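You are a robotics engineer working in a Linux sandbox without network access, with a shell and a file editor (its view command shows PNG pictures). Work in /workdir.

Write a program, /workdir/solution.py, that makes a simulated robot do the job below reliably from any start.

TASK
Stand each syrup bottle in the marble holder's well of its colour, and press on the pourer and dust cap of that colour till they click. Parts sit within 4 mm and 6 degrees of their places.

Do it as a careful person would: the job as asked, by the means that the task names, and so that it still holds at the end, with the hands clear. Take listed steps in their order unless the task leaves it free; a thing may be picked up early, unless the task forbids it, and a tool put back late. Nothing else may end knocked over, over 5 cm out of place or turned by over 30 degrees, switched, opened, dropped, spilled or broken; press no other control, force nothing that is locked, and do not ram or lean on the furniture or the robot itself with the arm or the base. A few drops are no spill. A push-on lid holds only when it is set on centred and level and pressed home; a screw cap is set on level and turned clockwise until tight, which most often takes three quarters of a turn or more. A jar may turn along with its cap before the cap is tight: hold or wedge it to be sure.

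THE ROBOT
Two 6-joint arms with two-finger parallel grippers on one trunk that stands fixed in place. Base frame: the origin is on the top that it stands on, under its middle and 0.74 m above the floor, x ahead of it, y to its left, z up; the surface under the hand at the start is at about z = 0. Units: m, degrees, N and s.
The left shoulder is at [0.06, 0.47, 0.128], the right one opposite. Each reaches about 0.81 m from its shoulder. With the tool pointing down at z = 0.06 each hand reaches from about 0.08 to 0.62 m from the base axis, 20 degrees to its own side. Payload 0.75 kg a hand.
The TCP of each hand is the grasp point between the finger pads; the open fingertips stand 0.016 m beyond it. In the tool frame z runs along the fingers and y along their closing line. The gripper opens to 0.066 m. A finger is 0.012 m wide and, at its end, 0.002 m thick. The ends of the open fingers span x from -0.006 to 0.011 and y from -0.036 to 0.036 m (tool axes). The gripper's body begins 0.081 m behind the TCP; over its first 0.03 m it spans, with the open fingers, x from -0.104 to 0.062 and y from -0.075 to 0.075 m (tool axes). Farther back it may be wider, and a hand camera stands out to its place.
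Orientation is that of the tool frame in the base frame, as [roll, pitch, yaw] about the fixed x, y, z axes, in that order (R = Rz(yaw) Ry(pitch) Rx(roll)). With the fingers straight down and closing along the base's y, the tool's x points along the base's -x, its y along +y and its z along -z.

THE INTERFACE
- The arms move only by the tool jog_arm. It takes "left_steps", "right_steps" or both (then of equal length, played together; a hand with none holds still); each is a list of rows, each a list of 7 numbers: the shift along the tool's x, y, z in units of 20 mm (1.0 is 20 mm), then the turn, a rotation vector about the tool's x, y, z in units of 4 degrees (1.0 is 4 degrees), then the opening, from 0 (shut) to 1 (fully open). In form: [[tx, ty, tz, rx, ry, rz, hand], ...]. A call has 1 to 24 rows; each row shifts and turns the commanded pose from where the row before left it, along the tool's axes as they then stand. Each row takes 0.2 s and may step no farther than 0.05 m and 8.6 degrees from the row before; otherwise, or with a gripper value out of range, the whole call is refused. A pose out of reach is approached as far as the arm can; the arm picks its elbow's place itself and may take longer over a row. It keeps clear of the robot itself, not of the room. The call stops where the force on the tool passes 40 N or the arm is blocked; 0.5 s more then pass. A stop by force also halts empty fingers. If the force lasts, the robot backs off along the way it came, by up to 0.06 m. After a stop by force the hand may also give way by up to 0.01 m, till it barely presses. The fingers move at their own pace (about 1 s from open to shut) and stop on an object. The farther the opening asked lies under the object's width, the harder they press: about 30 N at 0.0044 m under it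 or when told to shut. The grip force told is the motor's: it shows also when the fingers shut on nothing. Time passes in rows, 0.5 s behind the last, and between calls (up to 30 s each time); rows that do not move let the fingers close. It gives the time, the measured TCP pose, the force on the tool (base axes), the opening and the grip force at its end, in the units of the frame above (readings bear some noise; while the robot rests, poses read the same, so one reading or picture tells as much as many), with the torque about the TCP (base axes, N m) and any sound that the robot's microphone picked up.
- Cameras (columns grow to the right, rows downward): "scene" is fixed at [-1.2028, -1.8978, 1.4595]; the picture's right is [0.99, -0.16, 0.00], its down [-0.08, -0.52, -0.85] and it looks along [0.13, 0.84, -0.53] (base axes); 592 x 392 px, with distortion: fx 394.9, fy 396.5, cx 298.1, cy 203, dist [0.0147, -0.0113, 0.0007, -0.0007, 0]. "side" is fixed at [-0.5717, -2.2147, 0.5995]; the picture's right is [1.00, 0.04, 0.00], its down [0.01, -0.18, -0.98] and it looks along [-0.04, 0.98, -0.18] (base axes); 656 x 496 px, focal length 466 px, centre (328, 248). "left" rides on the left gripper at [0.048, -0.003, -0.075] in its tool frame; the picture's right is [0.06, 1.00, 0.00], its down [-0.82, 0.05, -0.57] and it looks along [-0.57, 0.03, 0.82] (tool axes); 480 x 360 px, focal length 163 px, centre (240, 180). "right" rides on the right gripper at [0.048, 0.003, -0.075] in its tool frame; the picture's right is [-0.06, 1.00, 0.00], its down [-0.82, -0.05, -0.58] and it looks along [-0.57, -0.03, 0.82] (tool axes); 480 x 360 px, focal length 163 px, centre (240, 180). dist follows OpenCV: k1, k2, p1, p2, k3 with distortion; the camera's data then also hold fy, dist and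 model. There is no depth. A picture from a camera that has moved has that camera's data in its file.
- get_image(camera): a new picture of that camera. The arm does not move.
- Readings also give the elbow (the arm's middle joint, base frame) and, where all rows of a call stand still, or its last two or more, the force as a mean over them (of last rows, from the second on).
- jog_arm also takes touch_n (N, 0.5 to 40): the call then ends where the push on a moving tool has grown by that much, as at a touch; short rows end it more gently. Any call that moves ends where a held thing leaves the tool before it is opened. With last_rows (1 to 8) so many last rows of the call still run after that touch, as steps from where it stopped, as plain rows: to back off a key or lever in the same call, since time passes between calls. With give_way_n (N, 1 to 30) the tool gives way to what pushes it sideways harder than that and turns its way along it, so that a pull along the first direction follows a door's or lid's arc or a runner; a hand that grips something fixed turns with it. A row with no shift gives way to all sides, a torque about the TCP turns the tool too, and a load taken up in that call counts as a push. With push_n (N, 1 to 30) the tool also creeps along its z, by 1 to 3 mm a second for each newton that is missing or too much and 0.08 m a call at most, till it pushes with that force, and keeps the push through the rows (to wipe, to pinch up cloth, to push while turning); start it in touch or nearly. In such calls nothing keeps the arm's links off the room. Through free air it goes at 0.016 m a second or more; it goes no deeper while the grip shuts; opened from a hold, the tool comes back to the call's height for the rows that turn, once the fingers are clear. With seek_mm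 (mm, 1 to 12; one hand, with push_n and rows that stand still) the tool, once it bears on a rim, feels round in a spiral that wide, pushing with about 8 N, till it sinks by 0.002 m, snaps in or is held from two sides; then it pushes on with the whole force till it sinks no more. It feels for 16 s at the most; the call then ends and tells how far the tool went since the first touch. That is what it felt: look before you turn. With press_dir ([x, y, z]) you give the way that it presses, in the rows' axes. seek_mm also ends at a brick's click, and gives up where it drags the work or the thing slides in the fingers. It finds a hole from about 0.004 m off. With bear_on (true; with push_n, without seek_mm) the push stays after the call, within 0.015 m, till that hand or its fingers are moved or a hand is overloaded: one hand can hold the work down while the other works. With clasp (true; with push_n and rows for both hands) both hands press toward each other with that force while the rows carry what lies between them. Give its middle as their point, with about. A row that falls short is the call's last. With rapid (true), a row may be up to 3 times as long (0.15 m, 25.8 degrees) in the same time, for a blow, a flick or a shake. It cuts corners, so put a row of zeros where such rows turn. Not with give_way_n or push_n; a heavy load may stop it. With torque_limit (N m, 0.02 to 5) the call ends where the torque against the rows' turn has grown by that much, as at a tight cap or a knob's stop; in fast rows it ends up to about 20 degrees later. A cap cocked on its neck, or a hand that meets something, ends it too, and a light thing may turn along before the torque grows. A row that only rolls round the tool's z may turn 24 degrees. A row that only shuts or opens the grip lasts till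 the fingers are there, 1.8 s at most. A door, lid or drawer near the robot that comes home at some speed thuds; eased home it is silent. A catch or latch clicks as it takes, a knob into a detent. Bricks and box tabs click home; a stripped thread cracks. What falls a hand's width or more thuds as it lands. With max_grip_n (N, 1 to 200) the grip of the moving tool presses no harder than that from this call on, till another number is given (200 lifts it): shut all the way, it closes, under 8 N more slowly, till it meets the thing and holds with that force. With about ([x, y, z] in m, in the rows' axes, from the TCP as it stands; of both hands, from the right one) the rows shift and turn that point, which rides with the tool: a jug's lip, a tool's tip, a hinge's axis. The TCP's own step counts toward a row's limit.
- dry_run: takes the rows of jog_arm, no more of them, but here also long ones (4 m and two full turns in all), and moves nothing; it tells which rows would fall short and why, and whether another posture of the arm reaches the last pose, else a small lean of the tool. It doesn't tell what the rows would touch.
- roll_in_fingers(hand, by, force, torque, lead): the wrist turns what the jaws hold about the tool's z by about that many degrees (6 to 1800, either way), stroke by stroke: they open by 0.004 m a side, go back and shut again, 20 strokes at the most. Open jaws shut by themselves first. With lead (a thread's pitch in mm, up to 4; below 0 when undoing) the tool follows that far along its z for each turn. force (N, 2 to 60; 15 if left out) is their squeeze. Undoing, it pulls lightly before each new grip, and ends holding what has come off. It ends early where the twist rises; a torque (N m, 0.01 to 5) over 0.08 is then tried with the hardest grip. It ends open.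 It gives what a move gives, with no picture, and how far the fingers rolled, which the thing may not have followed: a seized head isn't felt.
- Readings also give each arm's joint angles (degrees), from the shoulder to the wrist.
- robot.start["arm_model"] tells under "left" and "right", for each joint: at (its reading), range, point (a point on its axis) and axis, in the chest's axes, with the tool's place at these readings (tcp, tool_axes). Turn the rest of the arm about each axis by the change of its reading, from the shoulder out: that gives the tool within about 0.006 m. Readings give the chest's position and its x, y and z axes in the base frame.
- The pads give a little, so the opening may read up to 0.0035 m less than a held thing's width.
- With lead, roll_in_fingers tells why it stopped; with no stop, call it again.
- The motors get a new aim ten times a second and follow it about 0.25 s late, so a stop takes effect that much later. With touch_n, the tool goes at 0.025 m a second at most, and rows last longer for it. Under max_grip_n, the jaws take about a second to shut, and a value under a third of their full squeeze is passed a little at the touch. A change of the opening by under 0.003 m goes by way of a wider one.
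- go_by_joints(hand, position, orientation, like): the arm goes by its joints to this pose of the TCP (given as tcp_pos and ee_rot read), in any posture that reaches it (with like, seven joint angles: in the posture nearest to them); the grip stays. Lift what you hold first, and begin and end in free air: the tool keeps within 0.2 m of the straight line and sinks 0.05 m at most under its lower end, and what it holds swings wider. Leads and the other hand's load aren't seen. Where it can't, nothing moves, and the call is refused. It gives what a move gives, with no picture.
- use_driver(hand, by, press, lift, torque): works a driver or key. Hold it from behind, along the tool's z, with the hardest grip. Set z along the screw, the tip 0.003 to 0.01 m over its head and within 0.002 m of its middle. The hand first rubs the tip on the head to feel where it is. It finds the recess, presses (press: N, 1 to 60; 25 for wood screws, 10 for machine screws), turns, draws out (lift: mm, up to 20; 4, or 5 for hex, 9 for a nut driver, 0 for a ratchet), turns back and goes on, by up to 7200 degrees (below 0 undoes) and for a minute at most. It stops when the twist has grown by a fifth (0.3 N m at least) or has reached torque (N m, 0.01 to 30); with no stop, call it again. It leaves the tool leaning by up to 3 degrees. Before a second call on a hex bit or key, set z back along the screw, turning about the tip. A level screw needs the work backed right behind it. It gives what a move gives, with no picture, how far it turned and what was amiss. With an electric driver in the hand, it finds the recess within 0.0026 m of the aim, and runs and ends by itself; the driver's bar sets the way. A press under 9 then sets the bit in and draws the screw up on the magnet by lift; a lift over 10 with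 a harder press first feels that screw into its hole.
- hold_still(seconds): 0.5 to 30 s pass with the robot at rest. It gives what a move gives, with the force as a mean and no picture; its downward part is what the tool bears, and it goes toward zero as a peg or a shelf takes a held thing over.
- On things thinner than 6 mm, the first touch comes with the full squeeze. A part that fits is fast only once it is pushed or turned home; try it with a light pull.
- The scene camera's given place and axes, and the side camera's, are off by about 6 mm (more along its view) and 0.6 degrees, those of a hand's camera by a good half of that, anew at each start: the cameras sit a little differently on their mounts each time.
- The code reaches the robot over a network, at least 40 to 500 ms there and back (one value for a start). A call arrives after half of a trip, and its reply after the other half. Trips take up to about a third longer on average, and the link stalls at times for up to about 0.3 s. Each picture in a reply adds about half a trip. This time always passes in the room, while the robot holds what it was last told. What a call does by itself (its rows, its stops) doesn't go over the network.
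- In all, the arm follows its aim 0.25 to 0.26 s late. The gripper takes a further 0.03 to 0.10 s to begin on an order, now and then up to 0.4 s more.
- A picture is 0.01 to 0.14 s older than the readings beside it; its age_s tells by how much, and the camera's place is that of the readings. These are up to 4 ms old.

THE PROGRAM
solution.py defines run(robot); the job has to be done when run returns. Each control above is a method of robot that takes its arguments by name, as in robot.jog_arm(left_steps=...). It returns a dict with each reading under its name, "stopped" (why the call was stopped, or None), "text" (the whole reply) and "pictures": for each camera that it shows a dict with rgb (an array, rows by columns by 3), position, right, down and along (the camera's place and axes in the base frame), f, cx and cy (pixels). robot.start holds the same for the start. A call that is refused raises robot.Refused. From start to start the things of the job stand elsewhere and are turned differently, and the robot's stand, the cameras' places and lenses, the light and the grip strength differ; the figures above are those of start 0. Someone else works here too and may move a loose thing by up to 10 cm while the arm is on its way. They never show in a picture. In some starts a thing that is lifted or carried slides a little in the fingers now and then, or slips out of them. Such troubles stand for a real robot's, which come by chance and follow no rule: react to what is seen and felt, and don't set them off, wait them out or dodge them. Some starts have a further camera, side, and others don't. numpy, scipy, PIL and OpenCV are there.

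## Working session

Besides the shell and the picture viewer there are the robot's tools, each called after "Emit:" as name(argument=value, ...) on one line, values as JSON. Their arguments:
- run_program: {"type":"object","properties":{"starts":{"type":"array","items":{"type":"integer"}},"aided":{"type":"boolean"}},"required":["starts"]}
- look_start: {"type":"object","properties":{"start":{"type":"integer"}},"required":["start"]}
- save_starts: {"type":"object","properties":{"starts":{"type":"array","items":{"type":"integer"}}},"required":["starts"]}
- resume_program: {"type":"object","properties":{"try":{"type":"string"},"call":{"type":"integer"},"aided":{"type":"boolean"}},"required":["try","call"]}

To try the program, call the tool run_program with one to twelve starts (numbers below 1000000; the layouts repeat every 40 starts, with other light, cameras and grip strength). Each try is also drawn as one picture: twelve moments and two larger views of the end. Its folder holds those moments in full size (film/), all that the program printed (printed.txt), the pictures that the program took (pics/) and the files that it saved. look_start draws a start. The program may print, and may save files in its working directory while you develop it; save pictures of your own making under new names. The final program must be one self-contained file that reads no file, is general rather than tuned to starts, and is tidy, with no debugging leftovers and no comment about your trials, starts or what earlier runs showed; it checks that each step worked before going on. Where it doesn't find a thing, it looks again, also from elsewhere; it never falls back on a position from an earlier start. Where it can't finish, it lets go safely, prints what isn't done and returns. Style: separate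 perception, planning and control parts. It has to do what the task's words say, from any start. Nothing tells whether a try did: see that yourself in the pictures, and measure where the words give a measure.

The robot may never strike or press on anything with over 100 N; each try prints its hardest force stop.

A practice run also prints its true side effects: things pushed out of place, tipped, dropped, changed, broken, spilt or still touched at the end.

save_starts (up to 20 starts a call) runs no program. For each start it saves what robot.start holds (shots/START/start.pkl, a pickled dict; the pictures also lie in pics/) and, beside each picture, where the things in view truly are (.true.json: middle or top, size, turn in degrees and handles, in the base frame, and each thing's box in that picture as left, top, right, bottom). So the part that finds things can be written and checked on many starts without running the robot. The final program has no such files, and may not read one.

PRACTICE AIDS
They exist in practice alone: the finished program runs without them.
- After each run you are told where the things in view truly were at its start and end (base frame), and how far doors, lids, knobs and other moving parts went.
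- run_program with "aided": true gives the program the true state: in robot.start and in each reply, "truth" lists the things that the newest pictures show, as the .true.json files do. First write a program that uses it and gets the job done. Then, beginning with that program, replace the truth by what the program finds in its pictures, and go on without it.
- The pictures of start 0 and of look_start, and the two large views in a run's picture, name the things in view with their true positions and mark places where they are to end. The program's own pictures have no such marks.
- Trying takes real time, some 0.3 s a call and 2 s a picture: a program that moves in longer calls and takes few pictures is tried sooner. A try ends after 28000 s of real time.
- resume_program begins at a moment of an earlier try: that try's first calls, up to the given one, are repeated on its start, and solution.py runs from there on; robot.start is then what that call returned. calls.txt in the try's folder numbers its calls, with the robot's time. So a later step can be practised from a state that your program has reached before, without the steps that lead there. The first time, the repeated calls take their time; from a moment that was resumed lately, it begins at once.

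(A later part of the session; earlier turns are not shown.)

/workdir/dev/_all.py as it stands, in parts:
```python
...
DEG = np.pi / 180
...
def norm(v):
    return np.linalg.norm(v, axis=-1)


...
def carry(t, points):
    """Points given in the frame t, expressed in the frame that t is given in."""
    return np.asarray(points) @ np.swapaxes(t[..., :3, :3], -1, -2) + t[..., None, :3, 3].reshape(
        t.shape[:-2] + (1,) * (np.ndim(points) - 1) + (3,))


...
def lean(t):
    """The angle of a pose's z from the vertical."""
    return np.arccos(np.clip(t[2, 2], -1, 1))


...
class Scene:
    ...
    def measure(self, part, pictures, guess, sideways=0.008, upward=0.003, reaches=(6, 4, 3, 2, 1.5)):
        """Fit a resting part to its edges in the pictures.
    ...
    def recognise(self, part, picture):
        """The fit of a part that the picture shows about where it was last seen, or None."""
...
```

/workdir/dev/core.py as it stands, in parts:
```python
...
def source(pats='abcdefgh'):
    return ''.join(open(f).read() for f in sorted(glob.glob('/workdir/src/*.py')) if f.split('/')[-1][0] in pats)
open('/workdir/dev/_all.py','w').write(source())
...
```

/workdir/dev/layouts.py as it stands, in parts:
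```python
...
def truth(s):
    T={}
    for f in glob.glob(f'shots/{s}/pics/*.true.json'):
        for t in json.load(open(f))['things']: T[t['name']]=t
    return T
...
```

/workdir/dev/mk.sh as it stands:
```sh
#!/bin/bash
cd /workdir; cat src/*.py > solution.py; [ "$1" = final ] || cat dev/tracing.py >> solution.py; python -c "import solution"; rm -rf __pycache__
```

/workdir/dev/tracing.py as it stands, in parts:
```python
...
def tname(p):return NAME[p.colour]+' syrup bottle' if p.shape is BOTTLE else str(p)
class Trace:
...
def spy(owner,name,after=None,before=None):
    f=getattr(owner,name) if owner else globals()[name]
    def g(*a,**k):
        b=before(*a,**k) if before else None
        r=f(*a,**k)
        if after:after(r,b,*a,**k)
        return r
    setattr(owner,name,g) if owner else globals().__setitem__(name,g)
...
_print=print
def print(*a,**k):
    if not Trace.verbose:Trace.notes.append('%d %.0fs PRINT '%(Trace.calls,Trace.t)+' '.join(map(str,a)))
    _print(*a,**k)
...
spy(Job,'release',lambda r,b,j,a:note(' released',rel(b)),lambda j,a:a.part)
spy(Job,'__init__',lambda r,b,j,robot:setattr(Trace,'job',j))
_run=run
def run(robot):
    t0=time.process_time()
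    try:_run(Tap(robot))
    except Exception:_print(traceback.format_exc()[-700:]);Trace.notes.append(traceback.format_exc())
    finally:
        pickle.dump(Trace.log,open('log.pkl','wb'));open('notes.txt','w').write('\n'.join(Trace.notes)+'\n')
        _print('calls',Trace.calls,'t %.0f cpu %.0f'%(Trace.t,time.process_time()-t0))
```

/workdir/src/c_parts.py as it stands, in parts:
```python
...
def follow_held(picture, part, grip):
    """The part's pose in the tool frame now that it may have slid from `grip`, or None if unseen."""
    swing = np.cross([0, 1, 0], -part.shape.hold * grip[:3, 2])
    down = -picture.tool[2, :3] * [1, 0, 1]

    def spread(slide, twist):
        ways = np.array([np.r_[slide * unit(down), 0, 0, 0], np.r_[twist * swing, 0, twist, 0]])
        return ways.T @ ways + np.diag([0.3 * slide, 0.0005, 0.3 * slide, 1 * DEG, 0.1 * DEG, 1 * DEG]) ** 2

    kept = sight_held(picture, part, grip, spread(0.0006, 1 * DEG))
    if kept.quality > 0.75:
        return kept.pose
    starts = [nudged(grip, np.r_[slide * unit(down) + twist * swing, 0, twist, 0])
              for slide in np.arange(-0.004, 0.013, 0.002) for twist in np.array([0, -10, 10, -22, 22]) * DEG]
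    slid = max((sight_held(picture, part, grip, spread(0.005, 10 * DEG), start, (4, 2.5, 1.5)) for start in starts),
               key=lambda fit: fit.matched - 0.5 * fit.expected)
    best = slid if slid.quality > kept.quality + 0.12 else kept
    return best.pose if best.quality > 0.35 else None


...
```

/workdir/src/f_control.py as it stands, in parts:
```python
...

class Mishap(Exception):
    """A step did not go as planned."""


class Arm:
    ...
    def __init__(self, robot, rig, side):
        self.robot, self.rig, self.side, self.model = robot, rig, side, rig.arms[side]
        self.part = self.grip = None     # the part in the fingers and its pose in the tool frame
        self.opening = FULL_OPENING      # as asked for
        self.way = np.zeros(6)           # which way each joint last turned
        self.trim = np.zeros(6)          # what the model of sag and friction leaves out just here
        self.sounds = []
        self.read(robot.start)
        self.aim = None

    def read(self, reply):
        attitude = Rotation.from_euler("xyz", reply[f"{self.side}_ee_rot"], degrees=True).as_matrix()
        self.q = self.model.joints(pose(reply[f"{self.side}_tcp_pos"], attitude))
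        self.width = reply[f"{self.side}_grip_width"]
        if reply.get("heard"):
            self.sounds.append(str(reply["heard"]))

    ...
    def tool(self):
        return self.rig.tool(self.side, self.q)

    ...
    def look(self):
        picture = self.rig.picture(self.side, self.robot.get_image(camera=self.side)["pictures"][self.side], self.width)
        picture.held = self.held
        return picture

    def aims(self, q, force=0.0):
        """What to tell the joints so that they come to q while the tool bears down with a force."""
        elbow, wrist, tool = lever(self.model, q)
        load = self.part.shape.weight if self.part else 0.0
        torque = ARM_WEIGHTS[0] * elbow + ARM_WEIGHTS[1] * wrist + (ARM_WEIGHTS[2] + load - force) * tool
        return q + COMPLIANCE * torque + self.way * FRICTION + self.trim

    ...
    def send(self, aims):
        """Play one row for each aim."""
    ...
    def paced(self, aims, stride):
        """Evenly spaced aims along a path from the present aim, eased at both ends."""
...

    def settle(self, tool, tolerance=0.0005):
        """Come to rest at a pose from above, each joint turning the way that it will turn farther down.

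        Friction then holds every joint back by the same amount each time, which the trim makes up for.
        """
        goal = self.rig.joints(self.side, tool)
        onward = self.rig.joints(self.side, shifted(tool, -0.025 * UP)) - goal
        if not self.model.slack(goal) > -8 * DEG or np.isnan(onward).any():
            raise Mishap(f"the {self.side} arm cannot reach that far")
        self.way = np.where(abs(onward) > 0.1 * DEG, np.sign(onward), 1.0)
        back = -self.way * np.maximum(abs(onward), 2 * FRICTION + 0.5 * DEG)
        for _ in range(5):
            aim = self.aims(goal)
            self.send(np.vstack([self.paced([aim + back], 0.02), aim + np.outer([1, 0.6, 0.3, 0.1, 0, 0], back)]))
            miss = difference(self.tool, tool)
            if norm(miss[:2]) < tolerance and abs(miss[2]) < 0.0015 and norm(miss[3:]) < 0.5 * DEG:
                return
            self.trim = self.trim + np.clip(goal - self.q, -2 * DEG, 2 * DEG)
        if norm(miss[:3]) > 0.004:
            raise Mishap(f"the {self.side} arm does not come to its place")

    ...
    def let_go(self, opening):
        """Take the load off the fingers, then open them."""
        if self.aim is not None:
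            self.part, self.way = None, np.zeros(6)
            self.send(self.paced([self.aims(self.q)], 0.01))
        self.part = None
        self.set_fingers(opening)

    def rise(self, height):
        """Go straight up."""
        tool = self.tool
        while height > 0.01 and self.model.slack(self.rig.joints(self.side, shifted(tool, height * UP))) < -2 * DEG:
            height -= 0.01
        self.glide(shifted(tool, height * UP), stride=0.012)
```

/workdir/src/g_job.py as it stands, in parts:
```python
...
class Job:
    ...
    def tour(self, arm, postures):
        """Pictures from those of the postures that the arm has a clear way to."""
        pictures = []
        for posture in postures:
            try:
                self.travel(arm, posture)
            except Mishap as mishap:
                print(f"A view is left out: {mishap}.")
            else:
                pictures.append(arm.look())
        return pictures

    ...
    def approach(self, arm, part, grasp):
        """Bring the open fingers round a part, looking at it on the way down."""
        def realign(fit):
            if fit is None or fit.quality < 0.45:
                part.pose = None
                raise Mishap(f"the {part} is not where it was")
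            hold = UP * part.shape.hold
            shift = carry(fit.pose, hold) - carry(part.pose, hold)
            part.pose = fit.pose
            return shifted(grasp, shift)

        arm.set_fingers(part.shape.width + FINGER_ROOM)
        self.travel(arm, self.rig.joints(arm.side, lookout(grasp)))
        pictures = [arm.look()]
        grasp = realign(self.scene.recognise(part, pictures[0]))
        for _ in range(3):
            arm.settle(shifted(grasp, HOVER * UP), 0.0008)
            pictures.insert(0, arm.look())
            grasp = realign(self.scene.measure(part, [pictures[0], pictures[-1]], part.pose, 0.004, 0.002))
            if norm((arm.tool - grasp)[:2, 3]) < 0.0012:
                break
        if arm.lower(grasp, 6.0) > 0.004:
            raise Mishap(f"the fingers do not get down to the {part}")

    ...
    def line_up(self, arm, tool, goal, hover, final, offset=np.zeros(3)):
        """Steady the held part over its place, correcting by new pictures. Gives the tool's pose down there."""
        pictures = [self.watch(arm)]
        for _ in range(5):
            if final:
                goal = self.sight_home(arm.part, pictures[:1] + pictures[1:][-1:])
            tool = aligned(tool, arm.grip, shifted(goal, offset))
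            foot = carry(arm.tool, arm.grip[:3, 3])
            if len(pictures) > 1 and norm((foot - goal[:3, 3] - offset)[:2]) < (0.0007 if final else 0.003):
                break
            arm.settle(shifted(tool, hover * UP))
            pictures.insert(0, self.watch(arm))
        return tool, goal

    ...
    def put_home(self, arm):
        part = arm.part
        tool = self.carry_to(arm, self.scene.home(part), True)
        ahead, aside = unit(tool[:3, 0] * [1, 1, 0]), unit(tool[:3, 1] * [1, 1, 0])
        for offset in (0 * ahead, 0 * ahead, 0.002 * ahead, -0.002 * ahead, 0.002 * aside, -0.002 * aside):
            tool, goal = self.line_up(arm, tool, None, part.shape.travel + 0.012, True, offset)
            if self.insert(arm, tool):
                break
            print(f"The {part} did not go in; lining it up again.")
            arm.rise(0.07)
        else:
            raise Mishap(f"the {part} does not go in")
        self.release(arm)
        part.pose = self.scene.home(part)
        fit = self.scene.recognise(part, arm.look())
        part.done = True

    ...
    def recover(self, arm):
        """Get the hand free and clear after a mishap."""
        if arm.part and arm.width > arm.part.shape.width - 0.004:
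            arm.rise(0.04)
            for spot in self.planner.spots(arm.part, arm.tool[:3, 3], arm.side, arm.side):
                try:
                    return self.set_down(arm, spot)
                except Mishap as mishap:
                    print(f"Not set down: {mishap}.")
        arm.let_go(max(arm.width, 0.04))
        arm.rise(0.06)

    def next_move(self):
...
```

View /workdir/dev/v.png

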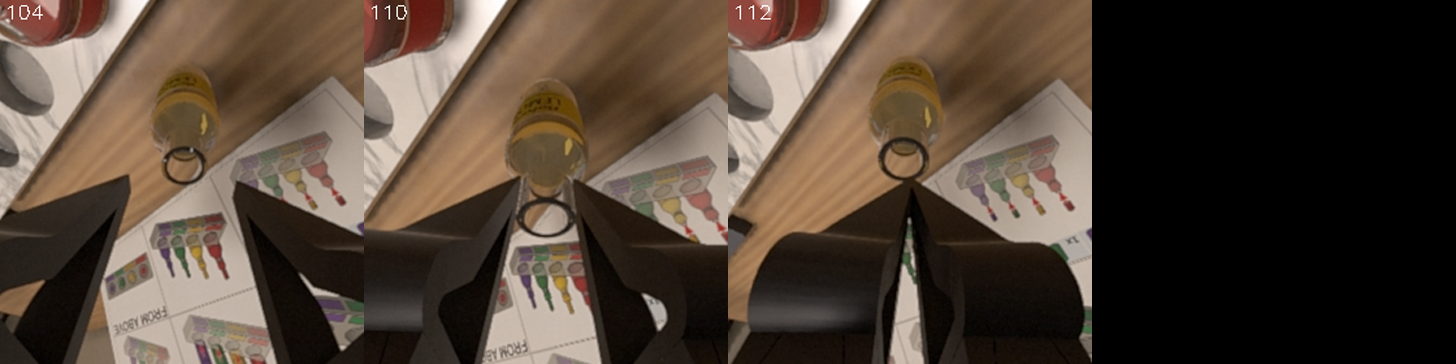

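```bash
cd /workdir && python - <<'E'
def sub(p,a,b):
    p='/workdir/src/'+p;s=open(p).read();assert s.count(a)==1,(p,a,s.count(a));open(p,'w').write(s.replace(a,b))
sub('c_parts.py','''    if kept.quality > 0.75:
        return kept.pose
''','''    if kept.quality > 0.6 and norm(carry(kept.pose, part.shape.heart) - carry(grip, part.shape.heart)) < 0.0012:
        return grip
''')
sub('c_parts.py','''    best = slid if slid.quality > kept.quality + 0.12 else kept
    return best.pose if best.quality > 0.35 else None
''','''    if slid.quality > max(0.5, kept.quality + 0.2):
        return slid.pose
    return kept.pose if kept.quality > 0.3 else None
''')
sub('f_control.py','''                self.aim = None
                raise Mishap(f"the {self.side} arm was stopped''','''                self.aim = self.q if "now the measured one" in reply["stopped"] else None
                raise Mishap(f"the {self.side} arm was stopped''')
sub('f_control.py','''        for _ in range(5):
            aim = self.aims(goal)
            self.send(np.vstack([self.paced([aim + back], 0.02), aim + np.outer([1, 0.6, 0.3, 0.1, 0, 0], back)]))''','''        for gain in (1.0, 0.6, 0.5, 0.4, 0.4, 0.4):
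            aim = self.aims(goal)
            self.send(np.vstack([self.paced([aim + back], 0.02), aim + np.outer(EASE_IN, back)]))''')
sub('f_control.py','self.trim + np.clip(goal','self.trim + gain * np.clip(goal')
sub('f_control.py','tolerance=0.0005','tolerance=0.0007')
sub('f_control.py','''

class Mishap''','''EASE_IN = (1, 0.7, 0.45, 0.27, 0.15, 0.07, 0.02, 0)             # the share of the way left, row by row


class Mishap''')
sub('g_job.py','''            grasp = realign(self.scene.measure(part, [pictures[0], pictures[-1]], part.pose, 0.004, 0.002))
''','''            grasp = realign(self.scene.recognise(part, pictures[0]) and self.scene.measure(
                part, [pictures[0], pictures[-1]], part.pose, 0.004, 0.002))
''')
sub('g_job.py','0.0008)','0.001)')
sub('g_job.py','< 0.0012:','< 0.0015:')
sub('g_job.py','(0.0007 if final','(0.001 if final')
sub('g_job.py','''        arm.let_go(max(arm.width, 0.04))
        arm.rise(0.06)
''','''        if arm.part:
            arm.part.pose, arm.part = None, None
        for _ in range(3):
            try:
                if arm.width > 0.003:
                    arm.let_go(max(arm.opening, arm.width + 0.02) if not arm.opening else arm.opening)
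                return arm.rise(0.06)
            except Mishap as mishap:
                print(f"While drawing back, {mishap}.")
''')
sub('g_job.py','''        fit = self.scene.recognise(part, arm.look())
''','''        arm.look()
''')
s=open('/workdir/dev/tracing.py').read()
s=s.replace("spy(Job,'__init__'","""def tt(part):
    t=Trace.truth.get(tname(part));return 'T%s'%t['tilt'] if t else ''
spy(Job,'watch',lambda r,b,j,a:Trace.notes.append(Trace.notes.pop()+' lean %.0f '%(lean(r.tool@a.grip)/DEG)+tt(a.part)))
spy(Job,'__init__'""")
s=s.replace("_print('calls'","Trace.notes=Trace.notes;_print('calls'")
open('/workdir/dev/tracing.py','w').write(s)
E
dev/mk.sh
```

```text
(no output)
```

Emit:
run_program(starts=[0,1,2,3,4,6,7,8,9,10,11,12], aided=true)

```text
start 0: the program ran to its end; ended at 1200 s after 696 calls; force stops 0; side effects: none; picture: runs/014_start0/film.png
truly, at the start (base frame, m): marble bottle holder middle [0.299, 0.029, 0.021], turned -91.0 degrees; blood orange syrup bottle middle [0.426, 0.234, 0.063], turned -146.0 degrees; lemon syrup bottle middle [0.413, 0.145, 0.063], turned 68.0 degrees; mint syrup bottle middle [0.426, 0.404, 0.063], turned 124.0 degrees; blackcurrant syrup bottle middle [0.248, 0.28, 0.063], turned 36.0 degrees; red pourer middle [0.183, -0.377, 0.031], turned 19.0 degrees; red dust cap middle [0.288, -0.294, 0.04], turned 90.0 degrees; yellow pourer middle [0.285, -0.465, 0.031], turned 133.0 degrees; yellow dust cap middle [0.343, -0.327, 0.04], turned 35.0 degrees; green pourer middle [0.148, 0.029, 0.031], turned -144.0 degrees; green dust cap middle [0.332, -0.243, 0.04], turned -87.0 degrees; purple pourer middle [0.202, 0.036, 0.031], turned 22.0 degrees; purple dust cap middle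 [0.323, -0.187, 0.04], turned 11.0 degrees; pourer stand middle [0.318, -0.265, 0.013], turned -90.0 degrees; syrup leaflet middle [0.592, 0.041, 0.133], turned -89.0 degrees
truly, at the end (base frame, m): marble bottle holder middle [0.299, 0.029, 0.021], turned -91.0 degrees; blood orange syrup bottle middle [0.312, 0.144, 0.077], turned -157.0 degrees; lemon syrup bottle middle [0.311, 0.068, 0.077], turned 55.0 degrees; mint syrup bottle middle [0.311, -0.008, 0.077], turned 85.0 degrees; blackcurrant syrup bottle middle [0.308, -0.086, 0.077], turned 13.0 degrees; red pourer middle [0.312, 0.144, 0.154], turned 101.0 degrees; yellow pourer middle [0.311, 0.068, 0.154], turned 121.0 degrees; yellow dust cap middle [0.311, 0.068, 0.177], turned 42.0 degrees; green pourer middle [0.311, -0.008, 0.154], turned 147.0 degrees; purple pourer middle [0.308, -0.086, 0.154], turned -73.0 degrees; pourer stand middle [0.318, -0.265, 0.013], turned -90.0 degrees
The green bottle did not go in; lining it up again.
The green bottle did not go in; lining it up again.
Trying again: the right arm cannot reach that far.
Trying again: the green pourer is not where it was.
Trying again: the green pourer is not where it was.
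Trying again: the green pourer is not where it was.
All parts are in their places.
calls 696 t 1200 cpu 53

start 1: the program ran to its end; ended at 869 s after 488 calls; force stops 0; side effects: none; picture: runs/014_start1/film.png
truly, at the start (base frame, m): marble bottle holder middle [0.314, 0.033, 0.021], turned -85.0 degrees; blood orange syrup bottle middle [0.335, 0.254, 0.063], turned 56.0 degrees; lemon syrup bottle middle [0.132, 0.09, 0.063], turned -8.0 degrees; mint syrup bottle middle [0.234, 0.251, 0.063], turned -94.0 degrees; blackcurrant syrup bottle middle [0.14, 0.264, 0.063], turned 136.0 degrees; red pourer middle [0.439, 0.117, 0.031], turned 42.0 degrees; red dust cap middle [0.285, -0.318, 0.04], turned 88.0 degrees; yellow pourer middle [0.078, -0.058, 0.031], turned 82.0 degrees; yellow dust cap middle [0.361, -0.185, 0.04], turned 9.0 degrees; green pourer middle [0.171, -0.279, 0.031], turned 167.0 degrees; green dust cap middle [0.287, -0.26, 0.04], turned 88.0 degrees; purple pourer middle [0.444, -0.236, 0.031], turned -5.0 degrees; purple dust cap middle [0.275, -0.348, 0.04], turned 146.0 degrees; pourer stand middle [0.316, -0.29, 0.013], turned -92.0 degrees; syrup leaflet middle [0.6, 0.118, 0.133], turned -92.0 degrees
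truly, at the end (base frame, m): marble bottle holder middle [0.314, 0.033, 0.021], turned -85.0 degrees; blood orange syrup bottle middle [0.316, 0.148, 0.077], turned 49.0 degrees; lemon syrup bottle middle [0.322, 0.071, 0.077], turned 14.0 degrees; mint syrup bottle middle [0.329, -0.004, 0.077], turned -105.0 degrees; blackcurrant syrup bottle middle [0.336, -0.079, 0.077], turned 84.0 degrees; red pourer middle [0.316, 0.148, 0.154], turned 30.0 degrees; yellow pourer middle [0.322, 0.071, 0.154], turned 59.0 degrees; green pourer middle [0.33, -0.004, 0.154], turned 108.0 degrees; purple pourer middle [0.336, -0.079, 0.154], turned 19.0 degrees; purple dust cap middle [0.336, -0.079, 0.177], turned 133.0 degrees; pourer stand middle [0.316, -0.29, 0.013], turned -92.0 degrees
All parts are in their places.
calls 488 t 868 cpu 35

start 2: the program ran to its end; ended at 989 s after 582 calls; force stops 0; side effects: none; picture: runs/014_start2/film.png
truly, at the start (base frame, m): marble bottle holder middle [0.199, 0.108, 0.021], turned -110.0 degrees; blood orange syrup bottle middle [0.42, 0.403, 0.063], turned 163.0 degrees; lemon syrup bottle middle [0.402, 0.131, 0.063], turned -97.0 degrees; mint syrup bottle middle [0.178, 0.396, 0.063], turned -163.0 degrees; blackcurrant syrup bottle middle [0.357, 0.262, 0.063], turned -46.0 degrees; red dust cap middle [0.277, -0.206, 0.04], turned -73.0 degrees; yellow pourer middle [0.401, -0.313, 0.031], turned -10.0 degrees; yellow dust cap middle [0.311, -0.321, 0.04], turned 93.0 degrees; green dust cap middle [0.277, -0.283, 0.04], turned 54.0 degrees; purple pourer middle [0.446, -0.375, 0.031], turned -93.0 degrees; syrup leaflet middle [0.555, 0.112, 0.133], turned -91.0 degrees; pourer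 stand middle [0.268, -0.215, 0.013], turned -90.0 degrees
truly, at the end (base frame, m): marble bottle holder middle [0.199, 0.108, 0.021], turned -110.0 degrees; blood orange syrup bottle middle [0.248, 0.211, 0.077], turned 126.0 degrees; lemon syrup bottle middle [0.222, 0.139, 0.077], turned -108.0 degrees; mint syrup bottle middle [0.196, 0.07, 0.077], turned -175.0 degrees; blackcurrant syrup bottle middle [0.17, -0.001, 0.077], turned -82.0 degrees; red pourer middle [0.248, 0.211, 0.154], turned 31.0 degrees; red dust cap middle [0.248, 0.211, 0.177], turned -5.0 degrees; yellow pourer middle [0.222, 0.139, 0.154], turned 74.0 degrees; pourer stand middle [0.268, -0.215, 0.013], turned -90.0 degrees
The purple dust cap did not go in; lining it up again.
The purple dust cap did not go in; lining it up again.
The green dust cap did not go in; lining it up again.
The green dust cap did not go in; lining it up again.
All parts are in their places.
calls 582 t 989 cpu 44

start 3: the program ran to its end; ended at 1364 s after 706 calls; force stops 0; side effects: none; picture: runs/014_start3/film.png
truly, at the start (base frame, m): marble bottle holder middle [0.289, 0.063, 0.021], turned -91.0 degrees; blood orange syrup bottle middle [0.273, 0.464, 0.063], turned -33.0 degrees; lemon syrup bottle middle [0.132, 0.156, 0.063], turned 116.0 degrees; mint syrup bottle middle [0.487, 0.33, 0.063], turned 144.0 degrees; blackcurrant syrup bottle middle [0.24, 0.333, 0.063], turned -9.0 degrees; red pourer middle [0.361, -0.483, 0.031], turned -69.0 degrees; red dust cap middle [0.289, -0.301, 0.04], turned 90.0 degrees; yellow pourer middle [0.133, -0.205, 0.031], turned -130.0 degrees; yellow dust cap middle [0.327, -0.264, 0.04], turned 22.0 degrees;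 green pourer middle [0.411, 0.026, 0.031], turned 173.0 degrees; green dust cap middle [0.294, -0.177, 0.04], turned 120.0 degrees; purple pourer middle [0.499, -0.383, 0.031], turned 107.0 degrees; purple dust cap middle [0.289, -0.359, 0.04], turned 90.0 degrees; pourer stand middle [0.319, -0.272, 0.013], turned -90.0 degrees; syrup leaflet middle [0.578, -0.085, 0.133], turned -92.0 degrees
truly, at the end (base frame, m): marble bottle holder middle [0.289, 0.063, 0.021], turned -91.0 degrees; blood orange syrup bottle middle [0.302, 0.177, 0.077], turned -82.0 degrees; lemon syrup bottle middle [0.302, 0.101, 0.077], turned 127.0 degrees; mint syrup bottle middle [0.3, 0.026, 0.077], turned 92.0 degrees; blackcurrant syrup bottle middle [0.299, -0.052, 0.077], turned -67.0 degrees; red pourer middle [0.302, 0.177, 0.154], turned 51.0 degrees; red dust cap middle [0.411, 0.273, 0.014], turned 156.0 degrees; pourer stand middle [0.319, -0.272, 0.013], turned -90.0 degrees
Trying again: the right arm fell short.
Trying again: the red dust cap has left the fingers.
Trying again: the red dust cap has left the fingers.
Trying again: the red dust cap has left the fingers.
Trying again: the red dust cap has left the fingers.
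Trying again: the red dust cap has left the fingers.
Trying again: the red dust cap has left the fingers.
Not done: red dust cap.
calls 706 t 1364 cpu 55

start 4: the program ran to its end; ended at 1179 s after 674 calls; force stops 0; side effects: sy red cap on the floor; picture: runs/014_start4/film.png
truly, at the start (base frame, m): marble bottle holder middle [0.147, 0.257, 0.021], turned 176.0 degrees; blood orange syrup bottle middle [0.363, 0.491, 0.063], turned 100.0 degrees; lemon syrup bottle middle [0.285, 0.451, 0.063], turned 130.0 degrees; mint syrup bottle middle [0.371, 0.335, 0.063], turned 12.0 degrees; blackcurrant syrup bottle middle [0.371, 0.198, 0.063], turned -1.0 degrees; red pourer middle [0.29, 0.072, 0.031], turned -31.0 degrees; yellow pourer middle [0.226, 0.1, 0.031], turned -44.0 degrees; yellow dust cap middle [0.262, -0.073, 0.04], turned -121.0 degrees; green pourer middle [0.36, 0.009, 0.031], turned -164.0 degrees; green dust cap middle [0.239, -0.176, 0.04], turned 4.0 degrees; purple pourer middle [0.212, 0.046, 0.031], turned 169.0 degrees; pourer stand middle [0.25, -0.181, 0.013], turned -118.0 degrees; syrup leaflet middle [0.583, 0.053, 0.133], turned -83.0 degrees
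truly, at the end (base frame, m): marble bottle holder middle [0.147, 0.257, 0.021], turned 176.0 degrees; blood orange syrup bottle middle [0.259, 0.239, 0.077], turned 40.0 degrees; lemon syrup bottle middle [0.184, 0.245, 0.077], turned 70.0 degrees; mint syrup bottle middle [0.108, 0.25, 0.077], turned -45.0 degrees; blackcurrant syrup bottle middle [0.033, 0.255, 0.077], turned -48.0 degrees; red pourer middle [0.259, 0.239, 0.154], turned -17.0 degrees; yellow pourer middle [0.184, 0.245, 0.154], turned -32.0 degrees; purple pourer middle [0.033, 0.255, 0.154], turned 146.0 degrees; pourer stand middle [0.25, -0.181, 0.013], turned -118.0 degrees
Trying again: the red dust cap has left the fingers.
Trying again: the red pourer is not where it was.
Trying again: the red pourer is not where it was.
Not set down: the red dust cap has left the fingers.
Not set down: the red dust cap has left the fingers.
Not set down: the red dust cap has left the fingers.
Not done: red dust cap.
calls 674 t 1179 cpu 54

start 6: the program ran to its end; ended at 1115 s after 621 calls; force stops 0; side effects: none; picture: runs/014_start6/film.png
truly, at the start (base frame, m): marble bottle holder middle [0.198, 0.1, 0.021], turned -90.0 degrees; blood orange syrup bottle middle [0.304, 0.206, 0.063], turned 64.0 degrees; lemon syrup bottle middle [0.192, 0.534, 0.063], turned -1.0 degrees; mint syrup bottle middle [0.222, 0.324, 0.063], turned 125.0 degrees; blackcurrant syrup bottle middle [0.254, 0.455, 0.063], turned -82.0 degrees; red pourer middle [0.326, -0.282, 0.031], turned -12.0 degrees; yellow pourer middle [0.318, 0.083, 0.031], turned 24.0 degrees; green pourer middle [0.048, 0.065, 0.031], turned 100.0 degrees; syrup leaflet middle [0.493, 0.084, 0.133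], turned -84.0 degrees; pourer stand middle [0.162, -0.255, 0.013], turned -90.0 degrees
truly, at the end (base frame, m): marble bottle holder middle [0.198, 0.1, 0.021], turned -90.0 degrees; blood orange syrup bottle middle [0.21, 0.214, 0.077], turned 52.0 degrees; lemon syrup bottle middle [0.208, 0.137, 0.077], turned -88.0 degrees; mint syrup bottle middle [0.21, 0.063, 0.077], turned 100.0 degrees; blackcurrant syrup bottle middle [0.208, -0.014, 0.077], turned -120.0 degrees; red pourer middle [0.21, 0.214, 0.154], turned 72.0 degrees; red dust cap middle [0.21, 0.214, 0.177], turned -147.0 degrees; yellow pourer middle [0.208, 0.137, 0.154], turned -12.0 degrees; green pourer middle [0.21, 0.063, 0.154], turned 40.0 degrees; purple dust cap middle [0.208, -0.014, 0.177], turned 29.0 degrees; pourer stand middle [0.162, -0.255, 0.013], turned -90.0 degrees
Trying again: the purple bottle has left the fingers.
While drawing back, the left arm was stopped: stopped in row 1 (left hand): the held thing left the tool; the commanded pose is now the measured one.
The purple dust cap did not go in; lining it up again.
The purple dust cap did not go in; lining it up again.
All parts are in their places.
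calls 621 t 1115 cpu 46

start 7: the program ran to its end; ended at 901 s after 539 calls; force stops 0; side effects: none; picture: runs/014_start7/film.png
truly, at the start (base frame, m): marble bottle holder middle [0.267, 0.052, 0.021], turned -79.0 degrees; blood orange syrup bottle middle [0.424, 0.218, 0.063], turned 33.0 degrees; lemon syrup bottle middle [0.222, 0.34, 0.063], turned -9.0 degrees; mint syrup bottle middle [0.297, 0.416, 0.063], turned -145.0 degrees; blackcurrant syrup bottle middle [0.409, 0.386, 0.063], turned 22.0 degrees; red pourer middle [0.424, 0.014, 0.031], turned 112.0 degrees; red dust cap middle [0.319, -0.318, 0.04], turned -160.0 degrees; yellow pourer middle [0.411, -0.097, 0.031], turned -102.0 degrees; yellow dust cap middle [0.32, -0.367, 0.04], turned 148.0 degrees; green pourer middle [0.153, -0.061, 0.031], turned -139.0 degrees; green dust cap middle [0.374, -0.211, 0.04], turned -128.0 degrees; purple pourer middle [0.448, -0.294, 0.013], turned -90.0 degrees; purple dust cap middle [0.275, -0.312, 0.04], turned 108.0 degrees; pourer stand middle [0.326, -0.278, 0.013], turned -88.0 degrees; syrup leaflet middle [0.6, 0.042, 0.133], turned -94.0 degrees
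truly, at the end (base frame, m): marble bottle holder middle [0.267, 0.052, 0.021], turned -79.0 degrees; blood orange syrup bottle middle [0.258, 0.166, 0.077], turned 11.0 degrees; lemon syrup bottle middle [0.269, 0.092, 0.077], turned -24.0 degrees; mint syrup bottle middle [0.286, 0.017, 0.077], turned 155.0 degrees; blackcurrant syrup bottle middle [0.3, -0.058, 0.077], turned -34.0 degrees; red pourer middle [0.257, 0.166, 0.154], turned 101.0 degrees; red dust cap middle [0.257, 0.166, 0.177], turned 139.0 degrees; yellow pourer middle [0.269, 0.092, 0.154], turned -49.0 degrees; yellow dust cap middle [0.269, 0.092, 0.177], turned 159.0 degrees; green pourer middle [0.286, 0.017, 0.154], turned -128.0 degrees; green dust cap middle [0.286, 0.017, 0.177], turned -90.0 degrees; purple pourer middle [0.3, -0.058, 0.154], turned -10.0 degrees; purple dust cap middle [0.3, -0.058, 0.177], turned 154.0 degrees; pourer stand middle [0.326, -0.278, 0.013], turned -88.0 degrees
The purple bottle did not go in; lining it up again.
The purple bottle did not go in; lining it up again.
Trying again: the right arm does not come to its place.
The purple pourer did not go in; lining it up again.
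The green dust cap did not go in; lining it up again.
The red dust cap did not go in; lining it up again.
All parts are in their places.
calls 539 t 900 cpu 39

start 8: the program ran to its end; ended at 830 s after 443 calls; force stops 0; side effects: none; picture: runs/014_start8/film.png
truly, at the start (base frame, m): marble bottle holder middle [0.267, 0.119, 0.021], turned 7.0 degrees; blood orange syrup bottle middle [0.158, 0.256, 0.063], turned -108.0 degrees; lemon syrup bottle middle [0.19, 0.409, 0.063], turned -68.0 degrees; mint syrup bottle middle [0.374, 0.314, 0.063], turned 168.0 degrees; blackcurrant syrup bottle middle [0.467, 0.335, 0.063], turned -18.0 degrees; red pourer middle [0.448, -0.099, 0.031], turned 46.0 degrees; red dust cap middle [0.294, -0.255, 0.04], turned -25.0 degrees; yellow pourer middle [0.14, -0.325, 0.031], turned -36.0 degrees; yellow dust cap middle [0.287, -0.1, 0.04], turned 50.0 degrees; green pourer middle [0.152, -0.153, 0.031], turned 2.0 degrees; green dust cap middle [0.327, -0.242, 0.04], turned -16.0 degrees; purple pourer middle [0.358, 0.0, 0.031], turned -141.0 degrees; purple dust cap middle [0.36, -0.263, 0.04], turned -113.0 degrees; syrup leaflet middle [0.613, 0.041, 0.133], turned -94.0 degrees; pourer stand middle [0.313, -0.203, 0.013], turned -89.0 degrees
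truly, at the end (base frame, m): marble bottle holder middle [0.267, 0.119, 0.021], turned 7.0 degrees; blood orange syrup bottle middle [0.153, 0.115, 0.077], turned -120.0 degrees; lemon syrup bottle middle [0.228, 0.125, 0.077], turned -104.0 degrees; mint syrup bottle middle [0.302, 0.134, 0.077], turned 138.0 degrees; blackcurrant syrup bottle middle [0.38, 0.146, 0.077], turned -48.0 degrees; red pourer middle [0.153, 0.115, 0.154], turned 82.0 degrees; yellow pourer middle [0.228, 0.125, 0.154], turned 95.0 degrees; yellow dust cap middle [0.228, 0.125, 0.177], turned 55.0 degrees; green pourer middle [0.302, 0.134, 0.154], turned 37.0 degrees; green dust cap middle [0.302, 0.134, 0.177], turned 102.0 degrees; purple pourer middle [0.38, 0.146, 0.154], turned -116.0 degrees; purple dust cap middle [0.38, 0.146, 0.177], turned 49.0 degrees; pourer stand middle [0.313, -0.203, 0.013], turned -89.0 degrees
All parts are in their places.
calls 443 t 830 cpu 37

start 9: the program ran to its end; ended at 1180 s after 706 calls; force stops 0; side effects: none; picture: runs/014_start9/film.png
truly, at the start (base frame, m): marble bottle holder middle [0.159, -0.073, 0.021], turned -86.0 degrees; blood orange syrup bottle middle [0.353, -0.168, 0.063], turned 72.0 degrees; lemon syrup bottle middle [0.193, 0.299, 0.063], turned -25.0 degrees; mint syrup bottle middle [0.299, 0.036, 0.063], turned -81.0 degrees; blackcurrant syrup bottle middle [0.296, 0.182, 0.063], turned 89.0 degrees; red pourer middle [0.263, -0.078, 0.031], turned 164.0 degrees; red dust cap middle [0.346, -0.452, 0.04], turned 161.0 degrees; yellow pourer middle [0.345, -0.554, 0.031], turned -55.0 degrees; yellow dust cap middle [0.31, -0.259, 0.04], turned 53.0 degrees; green pourer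 middle [0.347, 0.119, 0.031], turned -65.0 degrees; green dust cap middle [0.299, -0.306, 0.04], turned 125.0 degrees; purple dust cap middle [0.33, -0.35, 0.04], turned -178.0 degrees; pourer stand middle [0.344, -0.363, 0.013], turned -91.0 degrees; syrup leaflet middle [0.587, -0.139, 0.133], turned -86.0 degrees
truly, at the end (base frame, m): marble bottle holder middle [0.159, -0.073, 0.021], turned -86.0 degrees; blood orange syrup bottle middle [0.161, 0.041, 0.077], turned 96.0 degrees; lemon syrup bottle middle [0.168, -0.034, 0.077], turned -46.0 degrees; mint syrup bottle middle [0.171, -0.11, 0.077], turned -68.0 degrees; blackcurrant syrup bottle middle [0.177, -0.187, 0.077], turned 66.0 degrees; red pourer middle [0.311, -0.102, 0.014], turned -33.0 degrees; red dust cap middle [0.346, -0.452, 0.04], turned 161.0 degrees; green pourer middle [0.171, -0.11, 0.154], turned -52.0 degrees; pourer stand middle [0.344, -0.363, 0.013], turned -91.0 degrees
Trying again: the right arm cannot reach that far.
Trying again: the red pourer is not where it was.
Trying again: the red pourer is not where it was.
Trying again: the red pourer is not where it was.
Trying again: the red pourer is not where it was.
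Trying again: the red pourer is not where it was.
Trying again: the red pourer is not where it was.
Trying again: the red pourer is not where it was.
Not done: red pourer, red dust cap.
calls 706 t 1180 cpu 56

start 10: the program ran to its end; ended at 767 s after 422 calls; force stops 0; side effects: none; picture: runs/014_start10/film.png
truly, at the start (base frame, m): marble bottle holder middle [0.298, 0.15, 0.021], turned -90.0 degrees; blood orange syrup bottle middle [0.407, 0.211, 0.063], turned 141.0 degrees; lemon syrup bottle middle [0.142, 0.14, 0.063], turned -81.0 degrees; mint syrup bottle middle [0.429, 0.48, 0.063], turned 167.0 degrees; blackcurrant syrup bottle middle [0.161, 0.574, 0.063], turned -164.0 degrees; red pourer middle [0.425, 0.079, 0.031], turned -103.0 degrees; red dust cap middle [0.339, -0.272, 0.04], turned 85.0 degrees; yellow pourer middle [0.413, -0.02, 0.031], turned 45.0 degrees; yellow dust cap middle [0.288, -0.084, 0.04], turned -176.0 degrees; green pourer middle [0.163, -0.307, 0.031], turned 76.0 degrees; green dust cap middle [0.264, -0.143, 0.04], turned 98.0 degrees; purple pourer middle [0.182, -0.046, 0.031], turned -134.0 degrees; purple dust cap middle [0.305, -0.205, 0.04], turned -65.0 degrees; pourer stand middle [0.297, -0.167, 0.013], turned -82.0 degrees; syrup leaflet middle [0.609, 0.111, 0.133], turned -83.0 degrees
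truly, at the end (base frame, m): marble bottle holder middle [0.298, 0.15, 0.021], turned -90.0 degrees; blood orange syrup bottle middle [0.309, 0.264, 0.077], turned 142.0 degrees; lemon syrup bottle middle [0.308, 0.19, 0.077], turned -56.0 degrees; mint syrup bottle middle [0.31, 0.113, 0.077], turned 111.0 degrees; blackcurrant syrup bottle middle [0.31, 0.036, 0.077], turned -22.0 degrees; red pourer middle [0.309, 0.264, 0.154], turned -92.0 degrees; red dust cap middle [0.339, -0.272, 0.04], turned 85.0 degrees; yellow pourer middle [0.413, -0.02, 0.031], turned 45.0 degrees; yellow dust cap middle [0.288, -0.084, 0.04], turned -176.0 degrees; green pourer middle [0.163, -0.307, 0.031], turned 76.0 degrees; purple pourer middle [0.31, 0.036, 0.154], turned -147.0 degrees; purple dust cap middle [0.305, -0.205, 0.04], turned -65.0 degrees; syrup leaflet middle [0.609, 0.111, 0.133], turned -83.0 degrees; pourer stand middle [0.297, -0.167, 0.013], turned -82.0 degrees
arm has no clear way.
While drawing back, the left arm cannot reach that far.
While drawing back, the left arm cannot reach that far.
While drawing back, the left arm cannot reach that far.
Trying again: the left arm has no clear way.
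While drawing back, the left arm cannot reach that far.
While drawing back, the left arm cannot reach that far.
While drawing back, the left arm cannot reach that far.
Trying again: the left arm has no clear way.
While drawing back, the left arm cannot reach that far.
While drawing back, the left arm cannot reach that far.
While drawing back, the left arm cannot reach that far.
Trying again: the left arm has no clear way.
While drawing back, the left arm cannot reach that far.
While drawing back, the left arm cannot reach that far.
While drawing back, the left arm cannot reach that far.
Trying again: the left arm has no clear way.
Trying again: the left arm has no clear way.
Trying again: the left arm has no clear way.
Trying again: the left arm has no clear way.
Trying again: the left arm has no clear way.
Trying again: the left arm has no clear way.
Trying again: the left arm has no clear way.
Trying again: the left arm has no clear way.
Trying again: the left arm has no clear way.
Trying again: the left arm has no clear way.
Trying again: the left arm has no clear way.
Trying again: the left arm has no clear way.
Trying again: the left arm has no clear way.
Trying again: the left arm has no clear way.
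Trying again: the left arm has no clear way.
Trying again: the left arm has no clear way.
Trying again: the left arm has no clear way.
Trying again: the left arm has no clear way.
Trying again: the left arm has no clear way.
Trying again: the left arm has no clear way.
Trying again: the left arm has no clear way.
Trying again: the left arm has no clear way.
Trying again: the left arm has no clear way.
Trying again: the left arm has no clear way.
Traceback (most recent call last):
  File "solution.py", line 1906, in run
    try:_run(Tap(robot))
        ~~~~^^^^^^^^^^^^
  File "solution.py", line 1823, in run
    job.finish()
    ~~~~~~~~~~^^
  File "solution.py", line 1811, in finish
    self.rest(arm)
    ~~~~~~~~~^^^^^
  File "solution.py", line 1548, in rest
    self.steer(arm, self.planner.rest[arm.side])
    ~~~~~~~~~~^^^^^^^^^^^^^^^^^^^^^^^^^^^^^^^^^^
  File "solution.py", line 1554, in steer
    raise Mishap(f"the {arm.side} arm has no clear way")
<run_path>.Mishap: the left arm has no clear way

calls 422 t 767 cpu 77

start 11: the program ran to its end; ended at 1191 s after 561 calls; force stops 0; side effects: none; picture: runs/014_start11/film.png
truly, at the start (base frame, m): marble bottle holder middle [0.266, 0.085, 0.021], turned -178.0 degrees; blood orange syrup bottle middle [0.362, 0.331, 0.063], turned 71.0 degrees; lemon syrup bottle middle [0.391, 0.239, 0.063], turned 33.0 degrees; mint syrup bottle middle [0.468, 0.431, 0.063], turned -146.0 degrees; blackcurrant syrup bottle middle [0.132, 0.215, 0.063], turned 8.0 degrees; red pourer middle [0.384, -0.272, 0.031], turned 108.0 degrees; red dust cap middle [0.189, -0.283, 0.04], turned 70.0 degrees; yellow pourer middle [0.421, -0.206, 0.031], turned -33.0 degrees; yellow dust cap middle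 [0.195, -0.224, 0.04], turned -99.0 degrees; green pourer middle [0.354, -0.194, 0.031], turned 0.0 degrees; green dust cap middle [0.234, -0.216, 0.04], turned 170.0 degrees; purple pourer middle [0.379, -0.093, 0.031], turned 76.0 degrees; pourer stand middle [0.227, -0.266, 0.013], turned -110.0 degrees; syrup leaflet middle [0.599, 0.101, 0.133], turned -99.0 degrees
truly, at the end (base frame, m): marble bottle holder middle [0.266, 0.085, 0.021], turned -178.0 degrees; blood orange syrup bottle middle [0.38, 0.075, 0.077], turned 36.0 degrees; lemon syrup bottle middle [0.303, 0.074, 0.077], turned 11.0 degrees; mint syrup bottle middle [0.229, 0.072, 0.077], turned 1.0 degrees; blackcurrant syrup bottle middle [0.153, 0.069, 0.077], turned -4.0 degrees; red pourer middle [0.38, 0.075, 0.154], turned 107.0 degrees; yellow pourer middle [0.303, 0.074, 0.154], turned 51.0 degrees; green pourer middle [0.229, 0.072, 0.154], turned 57.0 degrees; green dust cap middle [0.229, 0.072, 0.177], turned -130.0 degrees; purple pourer middle [0.153, 0.069, 0.154], turned 112.0 degrees; pourer stand middle [0.227, -0.266, 0.013], turned -110.0 degrees
Trying again: the left arm was stopped: stopped in row 1 (left hand): the held thing left the tool; the commanded pose is now the measured one.
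Trying again: the left arm fell short.
All parts are in their places.
calls 561 t 1190 cpu 40

start 12: the program ran to its end; ended at 1042 s after 598 calls; force stops 0; side effects: none; picture: runs/014_start12/film.png
truly, at the start (base frame, m): marble bottle holder middle [0.214, 0.12, 0.021], turned 93.0 degrees; blood orange syrup bottle middle [0.389, 0.139, 0.063], turned 78.0 degrees; lemon syrup bottle middle [0.06, 0.258, 0.063], turned -3.0 degrees; mint syrup bottle middle [0.367, 0.462, 0.063], turned -166.0 degrees; blackcurrant syrup bottle middle [0.342, 0.386, 0.063], turned -75.0 degrees; red pourer middle [0.323, 0.008, 0.031], turned 126.0 degrees; red dust cap middle [0.254, -0.218, 0.04], turned -155.0 degrees; yellow pourer middle [0.387, -0.365, 0.031], turned 134.0 degrees; yellow dust cap middle [0.233, -0.111, 0.04], turned 85.0 degrees; green pourer middle [0.512, -0.172, 0.031], turned -23.0 degrees; green dust cap middle [0.256, -0.182, 0.04], turned 129.0 degrees; purple pourer middle [0.446, -0.158, 0.031], turned -23.0 degrees; purple dust cap middle [0.194, -0.278, 0.04], turned -5.0 degrees; pourer stand middle [0.255, -0.2, 0.013], turned -95.0 degrees; syrup leaflet middle [0.586, 0.175, 0.133], turned -85.0 degrees
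truly, at the end (base frame, m): marble bottle holder middle [0.214, 0.12, 0.021], turned 93.0 degrees; blood orange syrup bottle middle [0.207, 0.004, 0.077], turned 40.0 degrees; lemon syrup bottle middle [0.205, 0.082, 0.077], turned 8.0 degrees; mint syrup bottle middle [0.202, 0.158, 0.077], turned 135.0 degrees; blackcurrant syrup bottle middle [0.198, 0.234, 0.077], turned -122.0 degrees; green pourer middle [0.202, 0.158, 0.154], turned -22.0 degrees; purple pourer middle [0.198, 0.234, 0.154], turned 49.0 degrees; purple dust cap middle [0.198, 0.234, 0.177], turned 59.0 degrees; pourer stand middle [0.255, -0.2, 0.013], turned -95.0 degrees
Trying again: the right arm cannot reach that far.
All parts are in their places.
calls 598 t 1042 cpu 53
```

```bash
cd /workdir; cat > dev/ctx.py <<'E'
import sys,re
run=sys.argv[1];b=int(sys.argv[2]) if len(sys.argv)>2 else 6;mx=int(sys.argv[3]) if len(sys.argv)>3 else 3
L=open(f'/workdir/runs/{run}/notes.txt').read().split('\n')
hits=[i for i,l in enumerate(L) if re.search('PRINT (?!All)|TRUTH moved|STOPPED',l)][:mx];last=-1
print('#####',run)
for i in hits:
    take=max([k for k in range(i) if '== take' in L[k]],default=0)
    if take>last and take<i-b:print(L[take])
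    for k in range(max(last+1,i-b),i+1):print(re.sub(r' \d+s ',' ',L[k],count=1)[:175])
    last=i
E
python dev/ctx.py 014_start0 7 6; python dev/ctx.py 014_start2 9 2;python dev/ctx.py 014_start3 5 2;
```

```text
##### 014_start0
136 246s == take green bottle left at (435,402,123) slope 18
154  holder 1 q0.97/111 d(-0.0,0.3,-0.3) (-0.2,-0.0,-0.0)
156  settled in 2 (0.4,0.2,-0.6)
157  held hold(2.8,-0.2,8.2) ax(-18.1,0.1) q0.74/77 w 24.1 e(-2,1,0) lean 0 T1
157  holder 2 q0.97/222 d(0.2,0.3,-0.4) (-0.1,-0.2,-0.0)
157  over TRUE(3,-1,39) tilt 1
159  lowered in 2 (4.3,-0.2,28.7) TRUE(7,-1,28) tilt 0
160  bear 6.0 (0.9,2.5,27.4) TRUE(5,0,27) tilt 3
160 PRINT The green bottle did not go in; lining it up again.
165  holder 2 q0.96/221 d(0.3,0.5,-0.2) (-0.1,-0.1,-0.0)
166  settled in 1 (-0.1,-0.6,-1.5)
167  held hold(2.7,-0.3,7.9) ax(-16.0,0.1) q0.81/74 w 23.5 e(-3,1,-0) lean 0 T2
167  holder 2 q0.96/224 d(0.3,0.5,-0.2) (-0.1,-0.1,-0.0)
167  over TRUE(3,-2,39) tilt 2
169  lowered in 2 (1.2,-1.3,27.5) TRUE(4,-3,27) tilt 1
170  bear 6.0 (0.5,0.9,27.3) TRUE(4,-2,27) tilt 3
170 PRINT The green bottle did not go in; lining it up again.
230 414s == take green pourer right at (156,29,31) slope 10
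237  measure green pourer 2 q0.94/158 d(-0.4,-0.5,1.4) e(-1,1,-1)
240  lowered in 3 (-1.0,-0.2,0.1) 
242  gripped hold(2.0,-0.0,7.7) ax(-10.1,0.0) -> hold(2.1,-0.3,7.7) ax(-10.0,0.2) w 25.5 e(-1,1,-1)
244  held hold(2.1,-0.3,7.7) ax(-10.0,0.2) q0.84/55 w 25.5 e(-1,1,-1) lean 0 T0
246 carried final (316,-11,154) slope 10 q (62,28,66,0,77,2)
247  held hold(2.2,-0.6,8.7) ax(6.1,-0.1) q0.78/41 w 25.5 e(-3,-3,-1) lean 17 T0
247  measure green bottle 1 q0.86/78 d(0.3,0.5,0.1) e(-2,-1,-0)
247 PRINT Trying again: the right arm cannot reach that far.
249 carried relay (165,-87,32) slope 6 q (76,21,101,0,65,4)
250  held hold(2.2,-0.6,8.7) ax(6.1,-0.1) q0.88/41 w 25.5 e(-2,-2,-2) lean 0 T16
256  settled in 6 (0.2,0.5,-0.1)
257  held hold(2.2,-0.6,8.7) ax(6.1,-0.1) q0.93/41 w 25.5 e(-2,-1,-2) lean 0 T16
263  lowered in 6 (0.2,0.7,4.7) TRUE(-153,-76,-124) tilt 16
265 TRUTH moved green pourer [0.158, -0.085, 0.031] [0.17, -0.043, 0.014] 90
266  released TRUE(-141,-35,-140) tilt 90
266 == take green pourer right at (166,-88,33) slope 10
269  recognise green pourer None 
269 PRINT Trying again: the green pourer is not where it was.
304 round rp:e(-3,1,3) rd:e(-2,-0,-1) yp:e(-3,-0,-1) yd:e(-3,-0,2) gp:e(-3,-5,13) gd:e(-2,-0,1) pp:e(-1,1,4) pd:e(-2,-1,1)
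304 == take green pourer right at (174,-49,29) slope 10
308  recognise green pourer q0.53/80 e(-5,-11,12)
310  settled in 2 (0.0,-0.0,0.8)
311  recognise green pourer None 
311 PRINT Trying again: the green pourer is not where it was.
##### 014_start2
361 610s == take purple dust cap right at (229,-303,53) slope 10
380 carried final (164,-4,187) slope 9 q (78,18,74,1,77,4)
381  held hold(3.7,0.5,7.8) ax(-9.2,-0.1) q0.46/35 w 14.8 e(-2,-3,2) lean 1 T0
381  measure purple pourer 1 q0.81/80 d(1.3,1.0,-0.3) e(-1,1,-0)
385  settled in 4 (0.0,0.5,-1.0)
386  held hold(3.7,0.5,7.8) ax(-9.2,-0.1) q0.89/35 w 14.8 e(-2,-2,2) lean 0 T1
386  measure purple pourer 2 q0.66/161 d(1.1,1.2,-1.2) e(-1,1,-1)
386  over TRUE(2,4,30) tilt 1
388  lowered in 2 (-0.4,2.9,25.6) TRUE(0,5,22) tilt 0
389  bear 6.0 (-1.1,-0.3,25.4) TRUE(0,5,21) tilt 1
389 PRINT The purple dust cap did not go in; lining it up again.
391  held hold(3.7,0.5,7.8) ax(-9.2,-0.1) q0.74/35 w 14.8 e(-1,-3,3) lean 0 T0
391  measure purple pourer 1 q0.78/80 d(1.3,0.8,-0.3) e(-1,1,-0)
394  settled in 3 (-0.0,0.3,-0.4)
395  held hold(3.7,0.5,7.8) ax(-9.2,-0.1) q0.86/35 w 14.8 e(-2,-2,3) lean 0 T1
395  measure purple pourer 2 q0.72/161 d(1.2,0.9,-0.8) e(-1,1,-1)
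395  over TRUE(2,4,30) tilt 1
398  lowered in 3 (-0.3,3.1,25.3) TRUE(1,7,21) tilt 0
399  bear 6.0 (-1.0,-0.4,25.1) TRUE(1,6,21) tilt 1
399 PRINT The purple dust cap did not go in; lining it up again.
##### 014_start3
473 932s == take red dust cap right at (284,-299,51) slope 0
493 carried relay (141,-1,23) slope 1 q (80,30,85,1,62,3)
494  held hold(4.6,-0.1,17.9) ax(18.8,-1.2) q0.67/30 w 14.3 e(0,-0,-10) lean 19 T1
496  settled in 2 (0.2,0.5,-0.1)
497  held hold(3.8,0.4,21.2) ax(22.7,-0.8) q0.72/29 w 14.1 e(-1,-4,-12) lean 4 T19
500  lowered in 3 (-2.2,0.2,0.2) TRUE(-157,-177,-156) tilt 23
502 TRUTH moved red dust cap [0.145, -0.001, 0.019] [0.145, -0.007, 0.014] 0
503  released TRUE(-157,-184,-162) tilt 0
503 == take red dust cap left at (138,-8,25) slope 0
505 PRINT Trying again: the right arm fell short.
```

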